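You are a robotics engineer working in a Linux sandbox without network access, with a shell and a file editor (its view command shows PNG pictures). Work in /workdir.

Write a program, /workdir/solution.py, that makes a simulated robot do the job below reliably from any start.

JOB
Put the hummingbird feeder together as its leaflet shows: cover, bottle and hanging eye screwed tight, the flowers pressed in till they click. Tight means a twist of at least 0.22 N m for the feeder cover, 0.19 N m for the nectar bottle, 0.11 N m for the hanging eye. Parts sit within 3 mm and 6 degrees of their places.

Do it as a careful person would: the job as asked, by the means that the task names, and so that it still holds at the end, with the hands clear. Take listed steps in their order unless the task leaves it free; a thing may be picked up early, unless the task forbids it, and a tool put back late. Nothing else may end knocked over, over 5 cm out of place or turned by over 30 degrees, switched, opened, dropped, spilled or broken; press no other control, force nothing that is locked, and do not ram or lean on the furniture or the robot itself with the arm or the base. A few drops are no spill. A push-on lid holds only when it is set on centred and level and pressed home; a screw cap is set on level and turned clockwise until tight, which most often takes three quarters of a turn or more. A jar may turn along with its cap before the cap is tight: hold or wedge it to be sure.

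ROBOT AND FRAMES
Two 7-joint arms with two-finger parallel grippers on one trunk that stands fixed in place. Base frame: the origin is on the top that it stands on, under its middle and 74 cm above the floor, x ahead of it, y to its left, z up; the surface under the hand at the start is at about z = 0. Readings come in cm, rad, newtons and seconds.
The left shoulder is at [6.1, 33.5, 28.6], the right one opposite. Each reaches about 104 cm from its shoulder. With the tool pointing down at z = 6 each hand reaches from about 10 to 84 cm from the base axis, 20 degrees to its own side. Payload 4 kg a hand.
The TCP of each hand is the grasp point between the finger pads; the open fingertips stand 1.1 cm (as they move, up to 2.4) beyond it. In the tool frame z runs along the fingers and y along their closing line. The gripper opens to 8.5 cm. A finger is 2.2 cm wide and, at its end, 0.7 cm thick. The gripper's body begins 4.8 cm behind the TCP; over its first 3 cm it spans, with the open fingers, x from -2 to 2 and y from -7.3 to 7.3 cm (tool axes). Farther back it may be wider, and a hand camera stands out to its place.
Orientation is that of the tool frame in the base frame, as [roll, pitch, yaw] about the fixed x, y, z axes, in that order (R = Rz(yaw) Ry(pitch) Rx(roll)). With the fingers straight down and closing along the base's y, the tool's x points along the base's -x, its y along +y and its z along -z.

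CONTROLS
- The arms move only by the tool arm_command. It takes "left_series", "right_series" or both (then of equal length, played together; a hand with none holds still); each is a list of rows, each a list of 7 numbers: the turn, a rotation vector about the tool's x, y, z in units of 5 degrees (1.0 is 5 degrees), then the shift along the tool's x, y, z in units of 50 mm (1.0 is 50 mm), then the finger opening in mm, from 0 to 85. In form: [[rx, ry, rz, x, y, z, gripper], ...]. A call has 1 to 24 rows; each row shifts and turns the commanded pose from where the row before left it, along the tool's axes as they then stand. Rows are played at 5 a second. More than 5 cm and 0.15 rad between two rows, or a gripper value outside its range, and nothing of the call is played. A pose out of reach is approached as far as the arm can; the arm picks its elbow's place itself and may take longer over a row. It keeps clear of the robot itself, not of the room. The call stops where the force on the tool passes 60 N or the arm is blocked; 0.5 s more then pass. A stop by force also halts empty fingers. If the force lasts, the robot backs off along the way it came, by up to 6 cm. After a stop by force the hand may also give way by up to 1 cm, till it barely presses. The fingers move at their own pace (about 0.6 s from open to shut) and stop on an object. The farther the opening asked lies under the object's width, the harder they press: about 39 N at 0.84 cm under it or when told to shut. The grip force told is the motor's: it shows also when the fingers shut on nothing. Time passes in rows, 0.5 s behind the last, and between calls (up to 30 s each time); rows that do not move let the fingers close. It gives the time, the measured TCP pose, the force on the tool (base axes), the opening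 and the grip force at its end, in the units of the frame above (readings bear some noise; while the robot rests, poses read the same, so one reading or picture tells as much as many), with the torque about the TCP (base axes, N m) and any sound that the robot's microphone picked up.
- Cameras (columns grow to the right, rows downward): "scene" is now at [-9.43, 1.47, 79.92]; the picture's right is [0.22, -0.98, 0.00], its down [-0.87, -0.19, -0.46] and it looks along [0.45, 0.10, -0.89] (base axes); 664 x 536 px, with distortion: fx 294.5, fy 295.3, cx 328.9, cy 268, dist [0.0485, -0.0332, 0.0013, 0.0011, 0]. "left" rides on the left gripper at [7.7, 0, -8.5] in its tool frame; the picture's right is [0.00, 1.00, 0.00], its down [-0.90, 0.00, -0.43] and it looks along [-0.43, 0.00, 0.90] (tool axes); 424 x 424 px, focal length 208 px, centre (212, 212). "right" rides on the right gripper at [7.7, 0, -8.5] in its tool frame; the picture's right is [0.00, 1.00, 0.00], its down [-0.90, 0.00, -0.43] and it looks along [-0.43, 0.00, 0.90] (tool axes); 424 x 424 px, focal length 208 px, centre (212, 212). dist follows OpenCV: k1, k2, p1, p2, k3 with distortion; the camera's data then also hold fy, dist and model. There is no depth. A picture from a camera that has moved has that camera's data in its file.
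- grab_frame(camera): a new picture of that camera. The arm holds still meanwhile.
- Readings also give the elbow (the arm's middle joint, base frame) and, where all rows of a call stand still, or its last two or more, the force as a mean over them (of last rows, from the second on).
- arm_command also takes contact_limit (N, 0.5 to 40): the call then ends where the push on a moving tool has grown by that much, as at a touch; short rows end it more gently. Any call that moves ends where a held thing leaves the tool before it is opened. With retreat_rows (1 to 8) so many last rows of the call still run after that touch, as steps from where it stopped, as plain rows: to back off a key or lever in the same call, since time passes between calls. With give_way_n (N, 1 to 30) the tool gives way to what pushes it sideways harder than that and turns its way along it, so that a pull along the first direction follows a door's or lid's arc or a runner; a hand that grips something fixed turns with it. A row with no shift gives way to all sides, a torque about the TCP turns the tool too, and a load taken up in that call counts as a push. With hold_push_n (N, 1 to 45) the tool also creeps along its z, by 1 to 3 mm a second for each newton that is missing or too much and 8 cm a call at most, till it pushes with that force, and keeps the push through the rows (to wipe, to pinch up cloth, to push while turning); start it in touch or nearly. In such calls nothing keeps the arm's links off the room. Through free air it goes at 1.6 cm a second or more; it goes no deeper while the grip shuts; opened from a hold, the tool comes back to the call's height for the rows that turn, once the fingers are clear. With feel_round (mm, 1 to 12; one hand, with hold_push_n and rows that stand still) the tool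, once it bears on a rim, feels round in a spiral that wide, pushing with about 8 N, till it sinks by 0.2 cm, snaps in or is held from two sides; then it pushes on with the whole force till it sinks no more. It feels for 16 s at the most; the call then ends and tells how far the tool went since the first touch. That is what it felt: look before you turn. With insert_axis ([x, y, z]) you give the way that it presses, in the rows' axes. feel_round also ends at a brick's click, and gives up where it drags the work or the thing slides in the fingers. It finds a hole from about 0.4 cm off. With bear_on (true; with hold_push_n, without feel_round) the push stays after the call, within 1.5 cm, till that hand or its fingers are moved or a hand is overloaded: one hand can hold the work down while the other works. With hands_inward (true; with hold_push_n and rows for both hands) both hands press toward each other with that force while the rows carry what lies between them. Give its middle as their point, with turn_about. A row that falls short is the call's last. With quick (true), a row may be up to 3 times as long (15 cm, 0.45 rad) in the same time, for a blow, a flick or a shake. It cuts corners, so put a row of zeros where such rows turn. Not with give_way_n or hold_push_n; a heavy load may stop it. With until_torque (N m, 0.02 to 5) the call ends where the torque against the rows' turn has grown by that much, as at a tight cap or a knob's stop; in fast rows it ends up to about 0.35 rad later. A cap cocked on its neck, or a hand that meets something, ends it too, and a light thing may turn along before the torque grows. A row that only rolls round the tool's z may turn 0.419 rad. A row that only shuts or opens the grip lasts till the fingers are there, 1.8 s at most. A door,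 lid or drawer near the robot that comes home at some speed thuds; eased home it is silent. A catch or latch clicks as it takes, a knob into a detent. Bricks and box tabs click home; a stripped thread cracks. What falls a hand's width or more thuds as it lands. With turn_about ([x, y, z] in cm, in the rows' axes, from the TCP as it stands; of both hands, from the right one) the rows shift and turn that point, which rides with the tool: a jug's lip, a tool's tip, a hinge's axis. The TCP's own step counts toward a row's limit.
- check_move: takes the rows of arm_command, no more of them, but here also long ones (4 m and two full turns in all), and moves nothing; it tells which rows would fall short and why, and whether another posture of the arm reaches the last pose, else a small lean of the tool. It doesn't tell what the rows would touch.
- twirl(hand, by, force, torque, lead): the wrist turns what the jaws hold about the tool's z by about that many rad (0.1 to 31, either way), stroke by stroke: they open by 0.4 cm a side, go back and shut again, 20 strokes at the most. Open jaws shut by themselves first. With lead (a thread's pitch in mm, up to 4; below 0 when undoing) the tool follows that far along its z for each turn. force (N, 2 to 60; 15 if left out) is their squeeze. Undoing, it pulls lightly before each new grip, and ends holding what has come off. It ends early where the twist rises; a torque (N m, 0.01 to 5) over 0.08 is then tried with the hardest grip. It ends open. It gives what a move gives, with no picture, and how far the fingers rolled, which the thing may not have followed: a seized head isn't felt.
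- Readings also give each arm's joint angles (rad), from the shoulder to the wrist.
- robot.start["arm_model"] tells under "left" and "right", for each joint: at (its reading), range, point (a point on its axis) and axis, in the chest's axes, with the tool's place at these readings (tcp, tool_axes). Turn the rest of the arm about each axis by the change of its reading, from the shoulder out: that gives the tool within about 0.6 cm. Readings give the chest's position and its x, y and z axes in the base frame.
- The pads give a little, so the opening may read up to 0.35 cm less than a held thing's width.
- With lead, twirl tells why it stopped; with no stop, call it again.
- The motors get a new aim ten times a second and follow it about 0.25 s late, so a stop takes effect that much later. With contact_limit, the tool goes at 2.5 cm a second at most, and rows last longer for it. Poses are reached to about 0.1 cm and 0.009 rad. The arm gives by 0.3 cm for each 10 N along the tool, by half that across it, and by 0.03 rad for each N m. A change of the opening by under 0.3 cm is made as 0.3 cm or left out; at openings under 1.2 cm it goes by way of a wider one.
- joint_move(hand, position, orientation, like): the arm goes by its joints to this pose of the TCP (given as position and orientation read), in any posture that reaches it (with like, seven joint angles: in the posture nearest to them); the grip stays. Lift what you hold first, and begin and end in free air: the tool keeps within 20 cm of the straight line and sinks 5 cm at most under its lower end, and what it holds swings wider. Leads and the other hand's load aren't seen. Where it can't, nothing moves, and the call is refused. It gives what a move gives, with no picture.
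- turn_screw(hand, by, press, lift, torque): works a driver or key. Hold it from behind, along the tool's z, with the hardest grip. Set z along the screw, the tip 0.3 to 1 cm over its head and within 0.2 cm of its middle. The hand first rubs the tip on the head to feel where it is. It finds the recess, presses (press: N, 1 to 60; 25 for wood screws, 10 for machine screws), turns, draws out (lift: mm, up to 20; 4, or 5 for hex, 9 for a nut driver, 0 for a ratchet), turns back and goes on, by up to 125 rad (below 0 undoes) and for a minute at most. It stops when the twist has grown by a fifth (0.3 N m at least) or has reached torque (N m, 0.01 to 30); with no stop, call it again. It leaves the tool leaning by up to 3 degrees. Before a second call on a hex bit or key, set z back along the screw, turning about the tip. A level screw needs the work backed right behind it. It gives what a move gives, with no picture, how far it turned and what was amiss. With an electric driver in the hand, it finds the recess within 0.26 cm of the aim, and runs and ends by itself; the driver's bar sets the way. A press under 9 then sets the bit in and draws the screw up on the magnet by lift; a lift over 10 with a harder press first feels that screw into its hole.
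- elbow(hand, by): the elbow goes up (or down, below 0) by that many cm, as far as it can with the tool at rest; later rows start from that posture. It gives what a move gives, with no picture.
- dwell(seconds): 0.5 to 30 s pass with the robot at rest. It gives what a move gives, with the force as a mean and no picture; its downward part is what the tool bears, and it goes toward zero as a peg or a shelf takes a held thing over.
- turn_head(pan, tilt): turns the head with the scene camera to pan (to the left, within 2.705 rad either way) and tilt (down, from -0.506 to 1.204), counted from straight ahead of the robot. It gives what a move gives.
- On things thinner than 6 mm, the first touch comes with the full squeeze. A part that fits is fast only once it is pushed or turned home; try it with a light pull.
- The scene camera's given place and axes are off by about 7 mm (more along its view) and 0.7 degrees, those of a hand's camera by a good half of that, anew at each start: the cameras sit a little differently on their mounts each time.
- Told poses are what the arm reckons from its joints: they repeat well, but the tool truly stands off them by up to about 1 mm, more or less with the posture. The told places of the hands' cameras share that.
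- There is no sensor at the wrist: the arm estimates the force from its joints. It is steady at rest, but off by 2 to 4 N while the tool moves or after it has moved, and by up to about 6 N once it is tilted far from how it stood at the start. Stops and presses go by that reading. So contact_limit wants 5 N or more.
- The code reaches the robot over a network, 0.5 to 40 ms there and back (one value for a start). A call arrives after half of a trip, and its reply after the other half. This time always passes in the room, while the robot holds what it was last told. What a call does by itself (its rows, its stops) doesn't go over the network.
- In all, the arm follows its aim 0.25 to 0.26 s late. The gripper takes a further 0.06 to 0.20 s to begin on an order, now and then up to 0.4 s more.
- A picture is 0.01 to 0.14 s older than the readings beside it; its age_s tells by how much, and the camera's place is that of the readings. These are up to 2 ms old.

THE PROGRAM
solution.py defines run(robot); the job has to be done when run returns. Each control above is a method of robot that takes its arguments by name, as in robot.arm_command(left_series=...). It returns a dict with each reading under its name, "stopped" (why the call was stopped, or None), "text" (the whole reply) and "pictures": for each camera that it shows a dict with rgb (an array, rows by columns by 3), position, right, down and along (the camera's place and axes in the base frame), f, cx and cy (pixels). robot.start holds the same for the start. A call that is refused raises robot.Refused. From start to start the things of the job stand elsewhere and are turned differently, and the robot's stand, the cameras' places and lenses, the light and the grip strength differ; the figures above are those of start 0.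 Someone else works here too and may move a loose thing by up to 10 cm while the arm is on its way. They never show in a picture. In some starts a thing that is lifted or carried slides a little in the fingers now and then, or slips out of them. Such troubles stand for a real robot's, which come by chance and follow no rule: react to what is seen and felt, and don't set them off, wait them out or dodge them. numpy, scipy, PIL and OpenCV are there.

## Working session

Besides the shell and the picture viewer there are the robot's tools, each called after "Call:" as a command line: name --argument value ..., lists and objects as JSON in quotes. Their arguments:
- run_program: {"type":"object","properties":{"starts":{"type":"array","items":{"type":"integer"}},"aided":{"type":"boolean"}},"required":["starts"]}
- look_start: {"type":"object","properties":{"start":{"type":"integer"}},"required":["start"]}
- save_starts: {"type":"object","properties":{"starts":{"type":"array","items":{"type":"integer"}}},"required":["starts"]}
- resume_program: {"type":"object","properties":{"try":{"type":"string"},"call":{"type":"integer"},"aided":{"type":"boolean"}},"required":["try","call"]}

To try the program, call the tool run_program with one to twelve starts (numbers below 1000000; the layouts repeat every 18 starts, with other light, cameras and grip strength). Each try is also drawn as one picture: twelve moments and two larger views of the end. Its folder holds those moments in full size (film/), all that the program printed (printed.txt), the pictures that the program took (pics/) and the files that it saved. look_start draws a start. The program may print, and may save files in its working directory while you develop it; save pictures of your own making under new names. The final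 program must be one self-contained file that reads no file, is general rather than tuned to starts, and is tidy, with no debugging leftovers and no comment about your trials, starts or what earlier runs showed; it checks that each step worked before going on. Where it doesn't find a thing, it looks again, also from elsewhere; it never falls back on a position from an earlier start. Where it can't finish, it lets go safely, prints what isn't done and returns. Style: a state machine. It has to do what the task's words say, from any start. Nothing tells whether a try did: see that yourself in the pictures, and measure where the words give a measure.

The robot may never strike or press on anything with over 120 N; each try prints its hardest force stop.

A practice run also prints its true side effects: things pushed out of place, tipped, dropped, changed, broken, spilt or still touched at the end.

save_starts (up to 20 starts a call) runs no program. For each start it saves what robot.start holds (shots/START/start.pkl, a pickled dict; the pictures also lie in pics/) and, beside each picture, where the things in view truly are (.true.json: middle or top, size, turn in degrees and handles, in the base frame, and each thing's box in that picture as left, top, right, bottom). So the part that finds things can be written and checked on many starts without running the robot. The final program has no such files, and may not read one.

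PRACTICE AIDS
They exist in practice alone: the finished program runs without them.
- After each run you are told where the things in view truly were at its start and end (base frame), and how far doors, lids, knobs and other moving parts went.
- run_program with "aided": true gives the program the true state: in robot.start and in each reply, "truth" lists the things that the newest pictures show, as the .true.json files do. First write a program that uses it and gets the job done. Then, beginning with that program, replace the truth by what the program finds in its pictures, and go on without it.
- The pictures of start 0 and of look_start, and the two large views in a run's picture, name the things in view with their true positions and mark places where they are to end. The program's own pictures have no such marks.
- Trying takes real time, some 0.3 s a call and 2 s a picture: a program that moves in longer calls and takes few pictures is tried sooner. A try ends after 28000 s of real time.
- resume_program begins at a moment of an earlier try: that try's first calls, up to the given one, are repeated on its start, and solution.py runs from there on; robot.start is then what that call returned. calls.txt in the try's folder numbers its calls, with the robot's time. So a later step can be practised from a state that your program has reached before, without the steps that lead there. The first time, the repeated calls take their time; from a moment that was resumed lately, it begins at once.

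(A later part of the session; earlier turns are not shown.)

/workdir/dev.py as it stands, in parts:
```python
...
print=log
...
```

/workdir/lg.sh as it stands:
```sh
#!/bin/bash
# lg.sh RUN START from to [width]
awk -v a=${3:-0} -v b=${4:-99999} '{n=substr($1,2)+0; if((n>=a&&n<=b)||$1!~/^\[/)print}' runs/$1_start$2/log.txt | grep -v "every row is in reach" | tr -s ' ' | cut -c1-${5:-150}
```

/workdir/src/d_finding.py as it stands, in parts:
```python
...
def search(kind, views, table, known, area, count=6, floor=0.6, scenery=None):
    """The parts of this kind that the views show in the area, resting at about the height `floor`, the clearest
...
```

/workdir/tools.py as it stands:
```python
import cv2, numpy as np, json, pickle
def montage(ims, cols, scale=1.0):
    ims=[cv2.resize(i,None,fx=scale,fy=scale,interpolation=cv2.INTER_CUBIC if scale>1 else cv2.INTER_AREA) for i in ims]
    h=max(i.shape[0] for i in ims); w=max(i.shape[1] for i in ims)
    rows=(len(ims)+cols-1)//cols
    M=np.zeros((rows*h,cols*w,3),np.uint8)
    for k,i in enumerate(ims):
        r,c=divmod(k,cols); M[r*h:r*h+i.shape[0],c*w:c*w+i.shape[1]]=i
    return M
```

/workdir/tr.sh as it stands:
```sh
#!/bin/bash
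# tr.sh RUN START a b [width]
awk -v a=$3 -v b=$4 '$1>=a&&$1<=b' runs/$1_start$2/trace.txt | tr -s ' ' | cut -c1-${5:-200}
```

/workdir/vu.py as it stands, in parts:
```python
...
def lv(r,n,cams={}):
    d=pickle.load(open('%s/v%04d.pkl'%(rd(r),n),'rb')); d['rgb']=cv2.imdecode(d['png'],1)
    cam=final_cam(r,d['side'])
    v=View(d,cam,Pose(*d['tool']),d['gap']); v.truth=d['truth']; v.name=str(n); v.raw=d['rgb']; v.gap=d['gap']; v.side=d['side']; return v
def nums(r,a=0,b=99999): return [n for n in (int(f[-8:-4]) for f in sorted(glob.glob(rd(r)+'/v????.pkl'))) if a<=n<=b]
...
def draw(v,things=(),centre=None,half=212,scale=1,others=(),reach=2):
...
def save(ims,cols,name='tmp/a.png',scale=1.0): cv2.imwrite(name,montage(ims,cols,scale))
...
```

Call:
run_program --starts '[52,59,65,44,53,46]' --aided true

```text
start 52: the program ran to its end; ended at 1031 s after 563 calls; force stops 0; side effects: none; picture: runs/031_start52/film.png
truly, at the start (base frame, cm): perch ring middle [37.5, 29.5, 1.4], turned -90.0 degrees; ant moat middle [33.9, -17.2, 2.0], turned -90.0 degrees; feeder cover middle [21.1, -9.5, 2.6], turned 56.0 degrees; feeding flower middle [17.6, 39.7, 2.1], turned 127.0 degrees; feeding flower middle [13.5, 33.0, 1.2], turned 32.0 degrees; feeding flower middle [16.5, 25.7, 2.1], turned 63.0 degrees; feeding flower middle [12.3, 11.3, 1.2], turned -57.0 degrees; feeding flower middle [15.2, 4.0, 2.1], turned -78.0 degrees; nectar bottle middle [42.4, -24.0, 9.3], turned -90.0 degrees; hanging eye middle [30.5, -24.2, 1.6], turned -15.0 degrees; teal board middle [30.9, 6.0, 1.3], turned -90.0 degrees; hummingbird feeder leaflet middle [58.3, 6.0, 13.3], turned -90.0 degrees; nectar basin middle [26.4, 8.5, 2.6], turned -90.0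 degrees; orange t-shirt middle [36.9, 53.2, 3.8], its own corners (two of the hem, then the upper outer ends) [[35.4, 51.2, 0.5], [36.2, 56.3, 0.6], [33.4, 61.6, 0.5], [42.0, 48.6, 0.5]], the middle of its top edge [36.5, 55.8, 7.4], 18% lying open; wash basket middle [31.9, 54.0, 2.8], turned -90.0 degrees; citrus press middle [85.0, 19.0, 27.5], turned 0.0 degrees
truly, at the end (base frame, cm): perch ring middle [26.3, 8.4, 2.0], turned -30.0 degrees; ant moat middle [26.3, 8.4, 19.1], turned -95.0 degrees; feeder cover middle [26.3, 8.4, 5.0], turned 66.0 degrees; feeding flower middle [29.1, 11.6, 4.7], turned -131.0 degrees; feeding flower middle [24.1, 12.1, 4.7], turned -8.0 degrees; feeding flower middle [25.8, 4.2, 4.7], turned 179.0 degrees; feeding flower middle [22.1, 7.5, 4.7], turned -82.0 degrees; feeding flower middle [30.2, 6.7, 4.7], turned -72.0 degrees; nectar bottle middle [26.3, 8.4, 13.1], turned 91.0 degrees; hanging eye middle [26.3, 8.4, 22.6], turned -63.0 degrees; orange t-shirt middle [36.9, 53.2, 3.8], its own corners (two of the hem, then the upper outer ends) [[35.4, 51.2, 0.5], [36.2, 56.3, 0.6], [33.4, 61.6, 0.5], [42.0, 48.6, 0.5]], the middle of its top edge [36.5, 55.8, 7.4], 18% lying open; wash basket middle [31.9, 54.0, 2.8], turned -90.0 degrees; wooden tray middle [19.0, -38.0, 1.6], turned -90.0 degrees; folded teal t-shirt middle [39.0, -41.3, 3.1], turned -89.0 degrees; folded blue t-shirt middle [38.8, -41.0, 1.0], turned -91.0 degrees
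[563 1031s] the feeder is put together

start 59: the program ran to its end; ended at 1577 s after 820 calls; force stops 0; side effects: none; picture: runs/031_start59/film.png
truly, at the start (base frame, cm): perch ring middle [37.5, 29.5, 1.4], turned -90.0 degrees; ant moat middle [33.9, -17.2, 2.0], turned -90.0 degrees; feeder cover middle [22.0, -14.0, 2.6], turned 84.0 degrees; feeding flower middle [16.2, 33.9, 2.1], turned -35.0 degrees; feeding flower middle [15.3, 22.6, 2.1], turned -85.0 degrees; feeding flower middle [17.1, 12.3, 2.1], turned -30.0 degrees; feeding flower middle [26.2, -2.2, 2.1], turned -100.0 degrees; feeding flower middle [13.4, 28.9, 1.2], turned -24.0 degrees; nectar bottle middle [42.4, -24.0, 9.3], turned -90.0 degrees; hanging eye middle [48.7, -18.6, 1.1], turned -108.0 degrees; hummingbird feeder leaflet middle [58.3, 6.0, 13.3], turned -90.0 degrees; teal board middle [30.9, 6.0, 1.3], turned -90.0 degrees; folded teal t-shirt middle [39.0, -41.3, 3.1], turned -89.0 degrees; folded blue t-shirt middle [38.8, -41.0, 1.0], turned -91.0 degrees; nectar basin middle [26.4, 8.5, 2.6], turned -90.0 degrees; juice glass middle [85.0, -7.0, 20.5], turned -180.0 degrees
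truly, at the end (base frame, cm): perch ring middle [26.3, 8.7, 2.0], turned -167.0 degrees; ant moat middle [26.3, 8.9, 19.1], turned -91.0 degrees; feeder cover middle [26.3, 8.8, 5.0], turned 87.0 degrees; feeding flower middle [30.6, 8.6, 4.7], turned -28.0 degrees; feeding flower middle [23.0, 11.5, 4.7], turned -84.0 degrees; feeding flower middle [27.8, 12.9, 4.7], turned 163.0 degrees; feeding flower middle [27.5, 4.7, 4.7], turned -94.0 degrees; feeding flower middle [22.7, 6.5, 4.7], turned 10.0 degrees; nectar bottle middle [26.3, 8.8, 13.1], turned 104.0 degrees; hanging eye middle [26.3, 8.8, 22.6], turned -179.0 degrees; dryer ball middle [19.7, 49.5, 3.2], turned -90.0 degrees; orange t-shirt middle [36.9, 53.2, 3.8], its own corners (two of the hem, then the upper outer ends) [[35.4, 51.2, 0.5], [36.2, 56.4, 0.6], [33.3, 61.6, 0.5], [42.0, 48.6, 0.5]], the middle of its top edge [36.5, 55.8, 7.4], 18% lying open; wash basket middle [31.9, 54.0, 2.8], turned -90.0 degrees; folded teal t-shirt middle [39.0, -41.3, 3.1], turned -89.0 degrees; wooden tray middle [19.0, -38.0, 1.6], turned -90.0 degrees; folded blue t-shirt middle [38.8, -41.0, 1.0], turned -91.0 degrees
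truly, parts that move: press lever turns from -85 (shut) to 13 (open) degrees: -85 at the start, -85 to -85 on the way, -85 at the end
[114 251s] setback: the left arm did not arrive
[380 710s] setback: no way to put the flower down
[644 1223s] setback: the hanging eye is not on the feeder
[820 1576s] the feeder is put together

start 65: the program ran to its end; ended at 1893 s after 996 calls; force stops 0; side effects: none; picture: runs/031_start65/film.png
truly, at the start (base frame, cm): perch ring middle [37.5, 29.5, 1.4], turned -90.0 degrees; ant moat middle [33.9, -17.2, 2.0], turned -90.0 degrees; feeder cover middle [22.5, -16.6, 2.6], turned -82.0 degrees; feeding flower middle [14.4, 9.1, 2.1], turned 167.0 degrees; feeding flower middle [15.7, 32.5, 2.1], turned 131.0 degrees; feeding flower middle [15.5, -4.9, 2.1], turned -60.0 degrees; feeding flower middle [12.2, 25.8, 1.2], turned -89.0 degrees; feeding flower middle [18.9, 39.3, 2.1], turned 133.0 degrees; nectar bottle middle [46.3, -18.8, 3.7], turned 74.0 degrees; hanging eye middle [48.8, -26.3, 0.9], turned -9.0 degrees; orange t-shirt middle [36.9, 53.2, 3.8], its own corners (two of the hem, then the upper outer ends) [[35.4, 51.2, 0.5], [36.2, 56.3, 0.6], [33.4, 61.6, 0.5], [42.0, 48.6, 0.5]], the middle of its top edge [36.5, 55.8, 7.4], 18% lying open; hummingbird feeder leaflet middle [58.3, 6.0, 13.3], turned -90.0 degrees; teal board middle [30.9, 6.0, 1.3], turned -90.0 degrees; nectar basin middle [26.4, 8.5, 2.6], turned -90.0 degrees; wash basket middle [31.9, 54.0, 2.8], turned -90.0 degrees
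truly, at the end (base frame, cm): perch ring middle [26.9, 9.1, 2.0], turned 172.0 degrees; ant moat middle [26.7, 9.1, 19.1], turned -82.0 degrees; feeder cover middle [26.8, 9.1, 5.0], turned -78.0 degrees; feeding flower middle [29.7, 12.3, 4.7], turned 142.0 degrees; feeding flower middle [30.8, 7.3, 4.7], turned 141.0 degrees; feeding flower middle [24.7, 12.8, 4.7], turned -55.0 degrees; feeding flower middle [26.4, 4.8, 4.7], turned 112.0 degrees; feeding flower middle [22.6, 8.2, 4.7], turned -171.0 degrees; nectar bottle middle [26.8, 9.1, 13.1], turned 90.0 degrees; hanging eye middle [26.8, 9.1, 22.6], turned -53.0 degrees; dryer ball middle [19.7, 49.5, 3.2], turned -90.0 degrees; orange t-shirt middle [36.9, 53.2, 3.8], its own corners (two of the hem, then the upper outer ends) [[35.4, 51.2, 0.5], [36.2, 56.3, 0.6], [33.4, 61.6, 0.5], [42.0, 48.6, 0.5]], the middle of its top edge [36.5, 55.8, 7.4], 18% lying open; wash basket middle [31.9, 54.0, 2.8], turned -90.0 degrees; folded teal t-shirt middle [39.0, -41.3, 3.1], turned -89.0 degrees; wooden tray middle [19.0, -38.0, 1.6], turned -90.0 degrees; folded blue t-shirt middle [38.8, -41.0, 1.0], turned -91.0 degrees
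truly, parts that move: press lever turns from -85 (shut) to 13 (open) degrees: -85 at the start, -85 to -85 on the way, -85 at the end
[115 262s] setback: the left arm did not arrive: stopped in row 3 (left hand): the held thing left the tool; the commanded pose is now the measured one
[584 1010s] setback: the fingers met something at the hanging eye
[654 1184s] setback: the fingers met something at the hanging eye
[738 1402s] setback: the fingers met something at the hanging eye
[996 1892s] the feeder is put together

start 44: the program ran to its end; ended at 1257 s after 647 calls; force stops 0; side effects: none; picture: runs/031_start44/film.png
truly, at the start (base frame, cm): perch ring middle [42.5, 44.5, 1.4], turned -90.0 degrees; ant moat middle [34.2, 5.4, 2.0], turned 156.0 degrees; feeder cover middle [22.5, 1.5, 2.6], turned 87.0 degrees; feeding flower middle [21.6, 33.7, 2.1], turned -148.0 degrees; feeding flower middle [26.7, 48.4, 2.1], turned 32.0 degrees; feeding flower middle [24.6, 54.0, 2.1], turned 62.0 degrees; feeding flower middle [17.1, 25.2, 1.2], turned -103.0 degrees; nectar bottle middle [47.4, -9.0, 9.3], turned -90.0 degrees; hanging eye middle [46.8, -1.0, 1.6], turned 71.0 degrees; orange t-shirt middle [41.9, 68.2, 3.8], its own corners (two of the hem, then the upper outer ends) [[40.4, 66.2, 0.5], [41.2, 71.3, 0.6], [38.4, 76.6, 0.5], [47.0, 63.6, 0.5]], the middle of its top edge [41.5, 70.8, 7.4], 18% lying open; teal board middle [35.9, 21.0, 1.3], turned -90.0 degrees; nectar basin middle [31.4, 23.5, 2.6], turned -90.0 degrees; wash basket middle [36.9, 69.0, 2.8], turned -90.0 degrees; dryer ball middle [24.7, 64.5, 3.2], turned -90.0 degrees; hummingbird feeder leaflet middle [63.3, 21.0, 13.3], turned -90.0 degrees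; folded teal t-shirt middle [44.0, -26.3, 3.1], turned -89.0 degrees
truly, at the end (base frame, cm): perch ring middle [31.2, 24.2, 2.0], turned -133.0 degrees; ant moat middle [31.3, 24.2, 19.1], turned 164.0 degrees; feeder cover middle [31.3, 24.1, 5.0], turned 75.0 degrees; feeding flower middle [33.6, 27.8, 4.7], turned 180.0 degrees; feeding flower middle [27.3, 22.6, 4.7], turned 40.0 degrees; feeding flower middle [35.5, 23.1, 4.7], turned -52.0 degrees; feeding flower middle [31.6, 19.8, 4.7], turned 65.0 degrees; feeding flower middle [28.6, 27.5, 4.7], turned -100.0 degrees; nectar bottle middle [31.3, 24.1, 13.1], turned 75.0 degrees; hanging eye middle [31.3, 24.1, 22.6], turned 171.0 degrees; dryer ball middle [24.7, 64.5, 3.2], turned -90.0 degrees; orange t-shirt middle [41.9, 68.2, 3.8], its own corners (two of the hem, then the upper outer ends) [[40.4, 66.2, 0.5], [41.2, 71.3, 0.6], [38.4, 76.6, 0.5], [47.0, 63.6, 0.5]], the middle of its top edge [41.5, 70.8, 7.4], 18% lying open; wash basket middle [36.9, 69.0, 2.8], turned -90.0 degrees
[243 499s] setback: the fingers met something at the flower
[647 1257s] the feeder is put together

start 53: the program ran to its end; ended at 949 s after 555 calls; force stops 0; side effects: none; picture: runs/031_start53/film.png
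truly, at the start (base frame, cm): perch ring middle [37.5, 39.5, 1.4], turned -90.0 degrees; ant moat middle [27.8, 2.1, 2.0], turned -167.0 degrees; feeder cover middle [13.6, -12.4, 2.6], turned -177.0 degrees; feeding flower middle [16.1, 33.9, 2.1], turned 103.0 degrees; feeding flower middle [25.9, 46.7, 2.1], turned -147.0 degrees; feeding flower middle [15.9, 26.3, 2.1], turned -102.0 degrees; nectar bottle middle [49.9, -10.6, 3.3], turned 18.0 degrees; hanging eye middle [33.4, -15.0, 3.3], turned -90.0 degrees; orange t-shirt middle [36.9, 63.2, 3.8], its own corners (two of the hem, then the upper outer ends) [[35.4, 61.2, 0.5], [36.2, 66.3, 0.6], [33.4, 71.6, 0.5], [42.0, 58.6, 0.5]], the middle of its top edge [36.5, 65.8, 7.4], 18% lying open; wash basket middle [31.9, 64.0, 2.8], turned -90.0 degrees; hummingbird feeder leaflet middle [58.3, 16.0, 13.3], turned -90.0 degrees; teal board middle [30.9, 16.0, 1.3], turned -90.0 degrees; nectar basin middle [26.4, 18.5, 2.6], turned -90.0 degrees
truly, at the end (base frame, cm): perch ring middle [26.8, 19.0, 2.0], turned -111.0 degrees; ant moat middle [26.7, 19.1, 19.1], turned -151.0 degrees; feeder cover middle [26.7, 19.0, 5.0], turned 137.0 degrees; feeding flower middle [24.6, 22.8, 4.7], turned 90.0 degrees; feeding flower middle [26.2, 14.8, 4.7], turned 34.0 degrees; feeding flower middle [30.6, 17.2, 4.7], turned -149.0 degrees; feeding flower middle [22.5, 18.2, 4.7], turned 88.0 degrees; nectar bottle middle [26.7, 19.0, 13.1], turned 64.0 degrees; hanging eye middle [26.8, 19.0, 22.6], turned -115.0 degrees; dryer ball middle [19.7, 59.5, 3.2], turned -90.0 degrees; orange t-shirt middle [36.9, 63.2, 3.8], its own corners (two of the hem, then the upper outer ends) [[35.4, 61.2, 0.5], [36.2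, 66.3, 0.6], [33.4, 71.6, 0.5], [42.0, 58.6, 0.5]], the middle of its top edge [36.5, 65.8, 7.4], 18% lying open; wash basket middle [31.9, 64.0, 2.8], turned -90.0 degrees; folded teal t-shirt middle [39.0, -31.3, 3.1], turned -89.0 degrees; wooden tray middle [19.0, -28.0, 1.6], turned -90.0 degrees; folded blue t-shirt middle [38.8, -31.0, 1.0], turned -91.0 degrees
[555 948s] the feeder is put together

start 46: the program ran to its end; ended at 1088 s after 586 calls; force stops 0; side effects: none; picture: runs/031_start46/film.png
truly, at the start (base frame, cm): perch ring middle [42.5, 47.1, 1.4], turned 179.0 degrees; ant moat middle [33.5, 6.6, 2.0], turned 116.0 degrees; feeder cover middle [19.2, -7.0, 2.6], turned -156.0 degrees; feeding flower middle [24.7, 47.5, 2.1], turned 1.0 degrees; feeding flower middle [21.7, 32.4, 2.1], turned -83.0 degrees; feeding flower middle [21.6, 37.2, 2.1], turned 150.0 degrees; feeding flower middle [20.5, 21.8, 2.1], turned 168.0 degrees; nectar bottle middle [52.6, -7.6, 3.8], turned 85.0 degrees; hanging eye middle [45.7, -6.0, 1.6], turned -92.0 degrees; orange t-shirt middle [41.9, 68.2, 3.8], its own corners (two of the hem, then the upper outer ends) [[40.4, 66.2, 0.5], [41.2, 71.3, 0.6], [38.4, 76.6, 0.5], [47.0, 63.6, 0.5]], the middle of its top edge [41.5, 70.8, 7.4], 18% lying open; teal board middle [35.9, 21.0, 1.3], turned -90.0 degrees; nectar basin middle [31.4, 23.5, 2.6], turned -90.0 degrees; wash basket middle [36.9, 69.0, 2.8], turned -90.0 degrees; dryer ball middle [24.7, 64.5, 3.2], turned -90.0 degrees; hummingbird feeder leaflet middle [63.3, 21.0, 13.3], turned -90.0 degrees; folded teal t-shirt middle [44.0, -26.3, 3.1], turned -89.0 degrees
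truly, at the end (base frame, cm): perch ring middle [32.1, 29.1, 2.8], turned 43.0 degrees; ant moat middle [33.5, 6.6, 2.0], turned 116.0 degrees; feeder cover middle [32.2, 28.8, 5.8], turned 84.0 degrees; feeding flower middle [29.0, 31.6, 6.0], turned 125.0 degrees; feeding flower middle [33.1, 24.6, 4.9], turned 65.0 degrees; feeding flower middle [28.5, 26.6, 5.4], turned 50.0 degrees; feeding flower middle [36.5, 28.4, 5.2], turned -130.0 degrees; feeding flower middle [33.9, 32.7, 5.9], turned 41.0 degrees; nectar bottle middle [32.6, 27.8, 13.9], turned 110.0 degrees; hanging eye middle [45.7, -6.0, 1.6], turned -92.0 degrees; dryer ball middle [24.7, 64.5, 3.2], turned -90.0 degrees; orange t-shirt middle [41.9, 68.2, 3.8], its own corners (two of the hem, then the upper outer ends) [[40.4, 66.2, 0.5], [41.2, 71.3, 0.6], [38.4, 76.6, 0.5], [47.0, 63.6, 0.5]], the middle of its top edge [41.5, 70.8, 7.4], 18% lying open; wash basket middle [36.9, 69.0, 2.8], turned -90.0 degrees; nectar basin middle [32.1, 29.1, 3.4], turned 148.0 degrees
[390 626s] setback: the fingers missed the nectar bottle
[426 720s] setback: the nectar bottle is not on the feeder
[492 884s] setback: no nectar bottle is in sight
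[548 993s] setback: the fingers missed the nectar bottle
[582 1073s] setback: the nectar bottle is not on the feeder
[586 1088s] not done: screw the bottle tight, put the ant moat over the stud, set the hanging eye on, screw the hanging eye tight
```

```bash
cd /workdir && ./lg.sh 031 46 345 392 170 | tail -22; ./tr.sh 031 46 378 391 210; grep "seen feeder" runs/031_start46/log.txt | tr -s ' ' | cut -c1-60 | awk 'NR%4==0'
```

```text
[345 523s] step: screw the bottle tight
[348 526s] plan right nectar bottle tilt 0.00 h 12.65 cost 0.04 tool z [ 0. -0. -1.] to
[348 526s] seen feeder [31.36 23.91 2.59] lean 1 ERR [ 0.06 0.21 -0.01] t0 moved 0.15 score 0.78
[350 528s] seen feeder [31.33 23.88 2.6 ] lean 1 ERR [ 0.03 0.18 -0. ] t0 moved 0.04 score 0.77
[350 528s] on feeder bottle [31.21 23.84 13.82] lean 1 ERR [-0.09 0.14 0.02] t0 share 0.95
[356 535s] gap 5.72
[359 539s] push 8.00 rows 7 d [ 0.29 -0.1 -0.14] F [-1.7 0.9 8.5] Tz 0.03 
[365 560s] push 8.00 rows 20 d [-0.04 0.42 0.05] F [-2. 4. 8.5] Tz 0.16 
[372 583s] push 8.91 rows 20 d [-0.48 -0.2 0.01] F [-9.5 -1.3 8. ] Tz -0.01 
[380 612s] push 14.34 rows 21 d [-0.38 0.38 -0.39] F [-0.3 4. 14.2] Tz -0.03 
[390 626s] setback: the fingers missed the nectar bottle
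[390 626s] step: recover
[392 628s] step: look the table over
378 593.9 arm_c r n1 sum [ 0.02 -0.11 0.11 -0.01 -0.07 0.04] g76 {} p[31.11 24.15 18.39] o[-3.14 -0. -1.8 ] F[ 0.8 -0.7 3.6] T[-0.4 -0.51 0.06] gap 7.68 
379 595.3 arm_c r n1 sum [0. 0. 0. 0. 0. 0.] g0 {} p[31.22 24.2 18.74] o[ 3.14 0. -1.8 ] F[3.3 0.4 7. ] T[-0.36 -0.43 -0.19] gap 6.05 
380 611.9 arm_c r n21 sum [ 0. 0. 325.71 0. 0. 0. ] g0 {'hold_push_n': np.float64(14.342023020837734), 'until_torque': 0.45} p[30.84 24.58 18.35] o[ 3.14 0.01 -1.2 ] F[-0.3 4. 14.2] T[-0.32 -0.02 -0.03] gap 5.6
381 612.6 arm_c r n1 sum [ 0. 0. 0. -0. 0. -0.37] g0 {} p[30.81 24.47 18.32] o[-3.14 0.02 -1.2 ] F[-0.5 5.3 9.9] T[ 0.01 -0.22 -0.04] gap 5.63 
382 614.2 arm_c r n1 sum [0. 0. 0. 0. 0. 0.] g76 {} p[30.81 24.49 18.32] o[ 3.14 0.01 -1.2 ] F[0.4 0.4 2.5] T[-0.08 -0.06 -0.16] gap 7.59 
383 620.1 arm_c r n19 sum [ 0. 0. -325.75 0. 0. 0. ] g76 {} p[30.66 24.24 17.91] o[ 3.14 0. -1.79] F[-3.8 2.7 5.6] T[-0.16 -0.47 0.13] gap 7.77 
384 620.8 arm_c r n1 sum [ 0.21 0.11 0. -0.26 -0.09 -0.41] g76 {} p[30.94 24.42 18.12] o[ 3.13 0. -1.8 ] F[-3.4 2.4 3. ] T[-0.15 -0.27 0.01] gap 7.68 
385 621.5 arm_c r n1 sum [ 0.38 0. -0.52 -0.02 0.14 -0.2 ] g76 {} p[30.82 24.47 18.48] o[-3.14 -0. -1.79] F[-2.7 2.3 3.6] T[-0.07 -0.26 0.13] gap 7.63 
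386 622.2 arm_c r n1 sum [-0.18 -0.08 0. 0. 0.01 0.11] g76 {} p[30.82 24.49 18.47] o[-3.13 -0. -1.79] F[-2.7 2.6 5. ] T[ 0.01 -0.45 0.12] gap 7.63 
387 622.9 arm_c r n1 sum [-0.25 -0.06 0.06 0.01 0. 0.07] g76 {} p[30.87 24.52 18.48] o[-3.14 0. -1.8 ] F[-1.6 3.5 6.4] T[-0.26 -0.26 0.11] gap 7.68 
388 623.6 arm_c r n1 sum [-0.05 0.06 -0.11 0.03 0.02 0.08] g76 {} p[30.76 24.5 18.4 ] o[-3.14 0. -1.8 ] F[-1.8 4.3 6. ] T[-0.37 -0.2 0.09] gap 7.68 
389 624.3 arm_c r n1 sum [-0.05 0.06 -0.06 0.01 -0.03 0.04] g76 {} p[30.81 24.48 18.35] o[-3.14 0. -1.79] F[-2.3 3.9 4.8] T[-0.37 -0.23 0.06] gap 7.72 
390 625.8 arm_c r n1 sum [0. 0. 0. 0. 0. 0.] g0 {} p[30.76 24.4 18.08] o[ 3.13 -0. -1.79] F[-1.5 2.2 2.4] T[-0.21 -0.05 -0.04] gap 0.0 
391 626.9 arm_c r n1 sum [0. 0. 0. 0. 0. 0.] g12 {} p[30.81 24.45 18.18] o[ 3.13 -0. -1.79] F[-2.3 1.9 3.6] T[-0.13 -0.17 0.05] gap 1.17 
[102 189s] seen feeder [31.33 23.44 2.61] lean 0 ERR [-0.07 
[147 274s] seen feeder [31.27 23.78 2.55] lean 0 ERR [-0.03 
[200 334s] seen feeder [31.29 23.93 2.59] lean 0 ERR [-0.01 
[265 396s] seen feeder [31.43 23.91 2.58] lean 1 ERR [ 0.13 
[337 515s] seen feeder [31.4 23.83 2.6 ] lean 0 ERR [ 0.1 0.
[424 719s] seen feeder [29.95 28.17 2.61] lean 0 ERR [-0.15 
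[527 969s] seen feeder [30.19 27.59 2.6 ] lean 0 ERR [ 0.09 
[582 1073s] seen feeder [32.04 29.24 2.6 ] lean 0 ERR [-0.06
```

```bash
cd /workdir && ./tr.sh 031 46 351 377 170 | cut -d' ' -f1,5,7- | sed 's/np.float64//'; python3 - <<'E'
import cv2,glob
from tools import montage
fs=sorted(glob.glob('runs/031_start46/film/*')); print(len(fs),fs[:14])
E
```

```text
351 n1 [-0.81 -0.16 0.11 0.2 -0.18 -0.07] g76 {} p[31.1 23.79 21.11] o[3.13 0. 2.38] F[-2.7 0.4 2.1] T[-0.2 -0.35 -0.08] gap 7.63 
352 n8 [ 0.05 -0.16 -0.01 -0.02 0.04 2.82] g76 {'contact_limit': 8} p[31.22 23.84 18.27] o[3.13 0. 2.38] F[-2.6 2.1 2.9] T[-0.29 -0.37 0.08] gap 7.63 
353 n1 [-0.06 -0.04 -0.01 0.03 -0.05 -0.02] g76 {} p[31.23 23.83 18.32] o[3.13 0. 2.38] F[-2.6 1.5 2.8] T[-0.22 -0.39 0.04] gap 7.63 
354 n1 [-0.06 -0.04 -0.01 0.04 -0.05 0.03] g76 {} p[31.13 23.8 18.33] o[3.13 0. 2.38] F[-2.8 1.8 3.2] T[-0.18 -0.33 0. ] gap 7.63 
355 n1 [-0.04 -0.03 -0.01 -0.01 0.03 0.03] g76 {} p[31.15 23.8 18.33] o[3.13 0. 2.38] F[-2.8 1.8 3.2] T[-0.18 -0.34 0. ] gap 7.63 
356 n1 [0. 0. 0. 0. 0. 0.] g0 {} p[31.14 23.94 18.32] o[3.13 0.01 2.38] F[-2.7 2.5 3.3] T[-0.06 -0.39 -0.07] gap 5.72 
357 n1 [ 0.72 0.29 0.05 -0.19 0.11 0.04] g0 {} p[31.18 23.91 18.34] o[3.13 0. 2.38] F[-4.8 3.3 3.3] T[-0.04 -0.69 -0.14] gap 5.72 
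358 n1 [ 0.61 0.11 0.17 -0.14 0.1 0.06] g0 {} p[31.34 23.91 18.37] o[3.14 0. 2.38] F[-5.5 1.4 4.9] T[ 0.06 -0.57 -0.05] gap 5.72 
359 n7 [ 0. 0. 85.68 0. 0. 0. ] g0 {'hold_push_n': (8.0), 'until_torque': 0.45} p[31.63 23.81 18.23] o[3.13 0. 0.88] F[-1.7 0.9 8.5] T[-0.1 -0
360 n1 [ 0. 0. 0. -0. 0. -0.21] g0 {} p[31.63 23.81 18.23] o[3.13 0. 0.88] F[-1.5 1.5 6.4] T[-0.03 -0.54 0.02] gap 5.68 
361 n1 [0. 0. 0. 0. 0. 0.] g76 {} p[31.54 23.82 18.02] o[3.14 0.01 0.88] F[-2.2 2.8 2.3] T[-0.45 -0.04 0.17] gap 7.59 
362 n10 [ 0. 0. -171.45 0. 0. 0. ] g76 {} p[31.51 23.75 18.06] o[-3.14 -0.01 -2.41] F[-1. 0.7 1.4] T[-0.13 0.02 -0.19] gap 7.59 
363 n1 [-0.09 -0.57 0. -0.13 -0.04 -0.17] g76 {} p[31.63 23.79 18.23] o[ 3.14 0. -2.41] F[-1.2 -0.1 2.5] T[-0.04 -0.19 -0.22] gap 7.59 
364 n1 [0. 0. 0. 0. 0. 0.] g0 {} p[31.65 23.82 18.25] o[ 3.14 0. -2.41] F[ 0. -2.6 4.2] T[-0.16 -0.02 -0.14] gap 5.72 
365 n20 [ 0. 0. 308.56 0. 0. 0. ] g0 {'hold_push_n': (8.0), 'until_torque': 0.45} p[31.61 24.24 18.3 ] o[-3.14 0.02 -1.51] F[-2. 4. 8.5] T[ 0.
366 n1 [ 0. 0. 0. -0. -0. -0.21] g0 {} p[31.62 24.22 18.31] o[-3.14 0.02 -1.51] F[-1.8 4.3 5.7] T[ 0.32 -0.29 0.06] gap 5.72 
367 n1 [0. 0. 0. 0. 0. 0.] g76 {} p[31.6 24.23 18.28] o[-3.14 0.01 -1.51] F[-2.1 -0.5 0.9] T[ 0.02 -0.17 -0.03] gap 7.63 
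368 n19 [ 0. 0. -325.75 0. 0. 0. ] g76 {} p[31.67 23.81 17.96] o[ 3.14 0. -2.11] F[-1.7 0.8 2. ] T[-0.1 -0.07 0.08] gap 7.63 
369 n1 [ 0.09 0.11 0. -0.33 0.25 -0.35] g76 {} p[31.57 24.25 18.23] o[ 3.14 0. -2.12] F[-3.4 -0.4 2. ] T[ 0.08 -0.47 -0.11] gap 7.63 
370 n1 [ 0.09 0.11 -0.23 -0. -0.06 -0.08] g76 {} p[31.65 24.22 18.35] o[-3.14 -0. -2.11] F[-1.9 -0.9 1.2] T[ 0.08 -0.3 -0.21] gap 7.63 
371 n1 [0. 0. 0. 0. 0. 0.] g0 {} p[31.56 24.28 18.4 ] o[-3.14 -0. -2.1 ] F[-3.7 0.7 1.4] T[-0.08 -0.31 -0.05] gap 5.68 
372 n20 [ 0. 0. 308.56 0. 0. 0. ] g0 {'hold_push_n': (8.91352110243459), 'until_torque': 0.45} p[31.08 24.08 18.41] o[ 3.12 -0.01 -1.2 ] F[-9.
373 n1 [ 0. 0. 0. 0. 0.01 -0.2 ] g0 {} p[31.1 24.11 18.41] o[ 3.12 -0.01 -1.2 ] F[-9.6 -2.6 5.8] T[-0.46 0.28 0.03] gap 5.68 
374 n1 [0. 0. 0. 0. 0. 0.] g76 {} p[31.07 24.09 18.41] o[ 3.12 -0.01 -1.2 ] F[-2.5 0.1 2.1] T[ 0. -0.21 0.03] gap 7.59 
375 n19 [ 0. 0. -325.75 0. 0. 0. ] g76 {} p[31.93 24.14 18.29] o[-3.14 -0.01 -1.81] F[ 0.4 -1.3 3.7] T[-0.02 -0.46 0.05] gap 7.68 
376 n1 [-1.1 0.64 -0.3 0.25 0.82 -0.12] g76 {} p[31.13 24.07 18.52] o[ 3.13 -0.01 -1.8 ] F[ 2.4 -1.5 2.7] T[-0.04 -0.14 -0.07] gap 7.68 
377 n1 [ 0.49 -0.69 -0. -0.03 0.04 0.11] g76 {} p[31.03 24.12 18.45] o[-3.14 -0. -1.8 ] F[ 1.5 -0.3 2.6] T[-0.34 -0.3 -0.02] gap 7.68 
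12 ['runs/031_start46/film/00_0s.png', 'runs/031_start46/film/01_34s.png', 'runs/031_start46/film/02_73s.png', 'runs/031_start46/film/03_117s.png', 'runs/031_start46/film/04_176s.png', 'runs/031_start46/film/05_252s.png', 'runs/031_start46/film/06_358s.png', 'runs/031_start46/film/07_499s.png', 'runs/031_start46/film/08_693s.png', 'runs/031_start46/film/09_816s.png', 'runs/031_start46/film/10_959s.png', 'runs/031_start46/film/11_1088s.png']
```

```bash
cd /workdir && ./lg.sh 031 46 392 590 150 | grep "feeder\|setback\|gap\|push"; cat > u27.py <<'E'
from vu import *
r='031_start46'; ims=[]
for n in (350,412,415,424,582):
    n=min(nums(r),key=lambda k:abs(k-n)); v=lv(r,n); ims.append(draw(v,scale=.75))
f=cv2.imread('runs/031_start46/film/08_693s.png'); print(f.shape); ims.append(cv2.resize(f,(318,318)))
save(ims,3)
E
python3 u27.py
```

```text
[418 692s] seen feeder [30.13 27.64 2.62] lean 1 ERR [ 0.03 -0.16 -0.78] t7 moved 0.17 score 0.40
[418 692s] on feeder bottle [30.51 26.99 12.94] lean 4 ERR [ 0.01 0.49 -0.96] t7 share 0.46
[418 692s] read ['perch ring', 'feeder cover', 'nectar bottle'] {3: True, 2: True, 0: True, 1: True, 4: True}
[424 719s] seen feeder [29.95 28.17 2.61] lean 0 ERR [-0.15 0.37 -0.79] t7 moved 0.67 score 0.32
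[426 720s] seen feeder [29.99 28.05 2.62] lean 1 ERR [-0.11 0.25 -0.78] t7 moved 0.16 score 0.25
[426 720s] on feeder bottle [30.03 28.18 13.09] lean 1 ERR [-0.47 1.68 -0.81] t7 share 0.08
[426 720s] setback: the nectar bottle is not on the feeder
[453 770s] seen feeder [30.03 27.7 2.62] lean 0 ERR [-0.07 -0.1 -0.78] t7 moved 0.19 score 0.38
[453 770s] on feeder bottle [30.08 27.09 12.82] lean 4 ERR [-0.42 0.59 -1.08] t7 share 0.37
[453 770s] read ['perch ring', 'feeder cover'] {3: True, 2: True, 0: True, 1: True, 4: True}
[492 884s] setback: no nectar bottle is in sight
[524 961s] seen feeder [30.19 27.57 2.61] lean 1 ERR [ 0.09 -0.23 -0.79] t7 moved 0.12 score 0.24
[524 961s] on feeder bottle [30.59 26.6 13.69] lean 6 ERR [ 0.09 0.1 -0.21] t7 share 0.45
[524 961s] read ['perch ring', 'feeder cover', 'nectar bottle'] {3: True, 2: True, 0: True, 1: True, 4: True}
[527 969s] seen feeder [30.19 27.59 2.6 ] lean 0 ERR [ 0.09 -0.21 -0.8 ] t7 moved 0.05 score 0.36
[529 970s] seen feeder [30.2 27.64 2.6 ] lean 1 ERR [ 0.1 -0.16 -0.8 ] t7 moved 0.04 score 0.37
[529 970s] on feeder bottle [30.66 26.47 13.95] lean 7 ERR [ 0.16 -0.03 0.05] t7 share 0.81
[535 977s] gap 5.76
[548 993s] setback: the fingers missed the nectar bottle
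[574 1049s] seen feeder [32.07 29.03 2.62] lean 1 ERR [-0.03 -0.07 -0.78] t8 moved 0.12 score 0.36
[574 1049s] on feeder bottle [32.63 27.83 13.82] lean 8 ERR [ 0.03 0.03 -0.08] t8 share 0.92
[574 1049s] read ['perch ring', 'feeder cover', 'nectar bottle'] {3: True, 2: True, 0: True, 1: True, 4: True}
[580 1072s] seen feeder [32.21 29.07 2.6 ] lean 0 ERR [ 0.11 -0.03 -0.8 ] t8 moved 0.20 score 0.26
[582 1073s] seen feeder [32.04 29.24 2.6 ] lean 0 ERR [-0.06 0.14 -0.8 ] t8 moved 0.24 score 0.23
[582 1073s] on feeder bottle [32.03 29.24 13.79] lean 0 ERR [-0.57 1.44 -0.11] t8 share 0.03
[582 1073s] setback: the nectar bottle is not on the feeder
(400, 640, 3)
```

View /workdir/tmp/a.png

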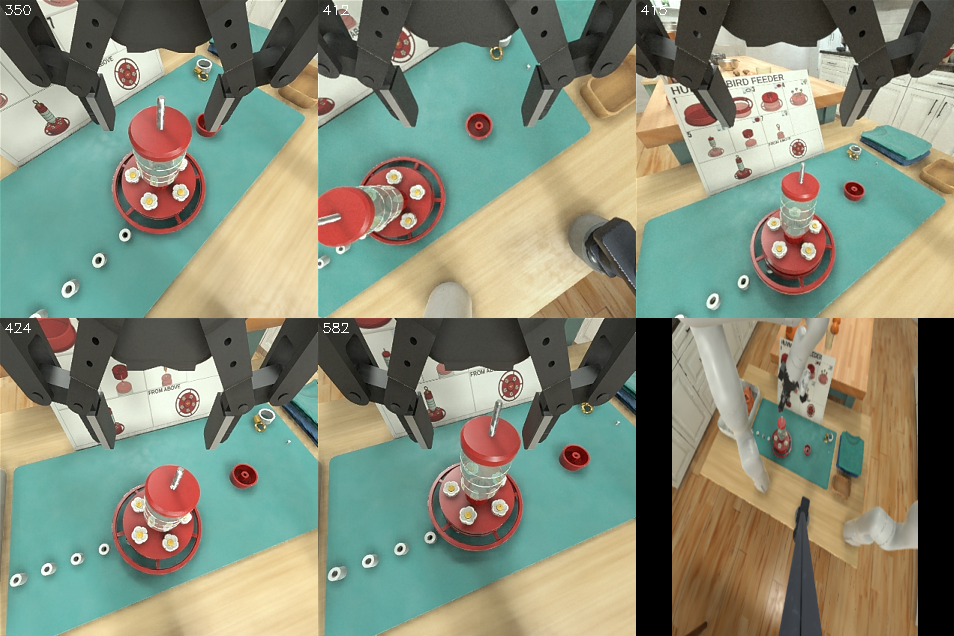

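```bash
cd /workdir && cat > u29.py <<'E'
import glob,re,numpy as np,sys
np.set_printoptions(precision=2,suppress=True,linewidth=200)
V=lambda k,l:np.array(re.search(' '+k+r'\[(.*?)\]',l).group(1).split(),float)
for d in sorted(sum((glob.glob('runs/%s_*'%p) for p in sys.argv[1:]),[])):
    try: L=open(d+'/trace.txt').read().split('\n')
    except: continue
    S=[];B=[];bias=[]
    for a,b in zip(L,L[1:]):
        if not b: continue
        p=V('p',b)
        if not 17<p[2]<19.5: continue
        s=np.array(re.search(r'sum \[(.*?)\]',b).group(1).split(),float)
        if 'until_torque' in b: S.append((np.hypot(*(p-V('p',a))[:2]),np.hypot(*V('F',b)[:2]))); side=b.split()[3]; P=p
        elif s[2]<-100 and abs(s[3:]).sum()<.05: B.append(np.hypot(*(p-V('p',a))[:2])); bias.append(V('F',b)[2])
    if S: S=np.array(S); print(d[5:],side,P[:2].round(),'stroke',S[:,0],'F',S[:,1].round(),'back',np.array(B),'bias',np.round(bias))
E
python3 u29.py 028 029 030 031 | cut -c1-170
```

```text
028_start1 r [31. 23.] stroke [0.07 0.04 0.04 0.13 0.06] F [3. 2. 2. 2. 1.] back [0.08 0.07 0.04] bias [-1. -1. -1.]
028_start10 r [31. 24.] stroke [0.06 0.04 0.06 0.09] F [1. 2. 3. 0.] back [0.05 0.07] bias [-0.  0.]
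028_start11 l [27.  9.] stroke [0.16 0.16 0.08 0.08 0.09 0.05] F [5. 2. 2. 1. 1. 3.] back [0.04 0.04 0.02] bias [2. 2. 3.]
028_start2 r [32. 24.] stroke [0.12 0.02 0.1  0.23 0.18] F [5. 3. 3. 1. 0.] back [0.18 0.05 0.07] bias [0. 1. 0.]
028_start3 l [27.  8.] stroke [0.13 0.14 0.16 0.03] F [3. 2. 1. 1.] back [0.06 0.11 0.05] bias [1. 2. 2.]
028_start7 r [26.  9.] stroke [0.08 0.08 0.4  0.58] F [2. 3. 2. 3.] back [0.08 0.08 0.07] bias [-1. -2. -0.]
029_start23 r [26.  9.] stroke [0.02 0.04 0.04 0.03] F [0. 2. 1. 2.] back [0.04 0.06] bias [1. 0.]
029_start24 r [27.  9.] stroke [0.08 0.08 0.09 0.07] F [4. 2. 2. 3.] back [0.04 0.09 0.09] bias [ 1. -2. -1.]
029_start27 r [26.  9.] stroke [0.05 0.06 0.03 0.08 0.04] F [2. 2. 3. 2. 3.] back [0.06 0.07 0.01] bias [-0. -0. -0.]
029_start28 r [32. 24.] stroke [0.15 0.07 0.04 0.08 0.16] F [5. 6. 2. 2. 2.] back [0.2  0.02 0.09] bias [-4. -4. -2.]
029_start29 r [26.  9.] stroke [0.17 0.1  0.11 0.3  0.25] F [1. 2. 3. 0. 3.] back [0.13 0.04 0.11] bias [-0.  2.  1.]
029_start30 r [26.  9.] stroke [0.26 0.09 0.14 0.17 0.08] F [2. 2. 2. 2. 1.] back [0.25 0.05 0.19] bias [1. 1. 2.]
030_start18 r [31. 24.] stroke [0.13 0.08 0.09 0.08 0.06] F [2. 2. 3. 2. 1.] back [0.09 0.07 0.08] bias [ 2. -2. -2.]
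030_start31 r [26.  9.] stroke [0.1  0.01 0.03 0.07 0.06] F [2. 1. 2. 2. 3.] back [0.05 0.04 0.04] bias [-1. -2. -1.]
030_start32 l [27.  9.] stroke [0.06 0.08 0.08 0.03 0.07] F [3. 4. 3. 1. 2.] back [0.01 0.02 0.02] bias [-1. -1. -0.]
031_start44 r [31. 24.] stroke [0.11 0.09 0.04 0.19 0.13] F [4. 3. 2. 2. 3.] back [0.15 0.02 0.07] bias [-0. -0. -1.]
031_start46 r [31. 25.] stroke [0.31 0.42 0.52 0.54] F [ 2.  4. 10.  4.] back [0.08 0.43 0.86 0.29] bias [1. 2. 4. 6.]
031_start52 r [26.  8.] stroke [0.05 0.05 0.06 0.09 0.07] F [2. 1. 4. 1. 2.] back [0.09 0.05 0.08] bias [2. 2. 2.]
031_start53 r [27. 19.] stroke [0.2  0.01 0.04 0.12 0.11] F [2. 3. 4. 2. 1.] back [0.2  0.1  0.02] bias [ 0. -1. -1.]
031_start59 r [26.  9.] stroke [0.03 0.06 0.02 0.09 0.11] F [2. 2. 3. 2. 1.] back [0.13 0.04 0.07] bias [0. 0. 1.]
031_start65 r [26.  9.] stroke [0.08 0.07 0.18 0.12] F [2. 4. 1. 1.] back [0.05 0.13 0.09] bias [-0.  0. -0.]
```

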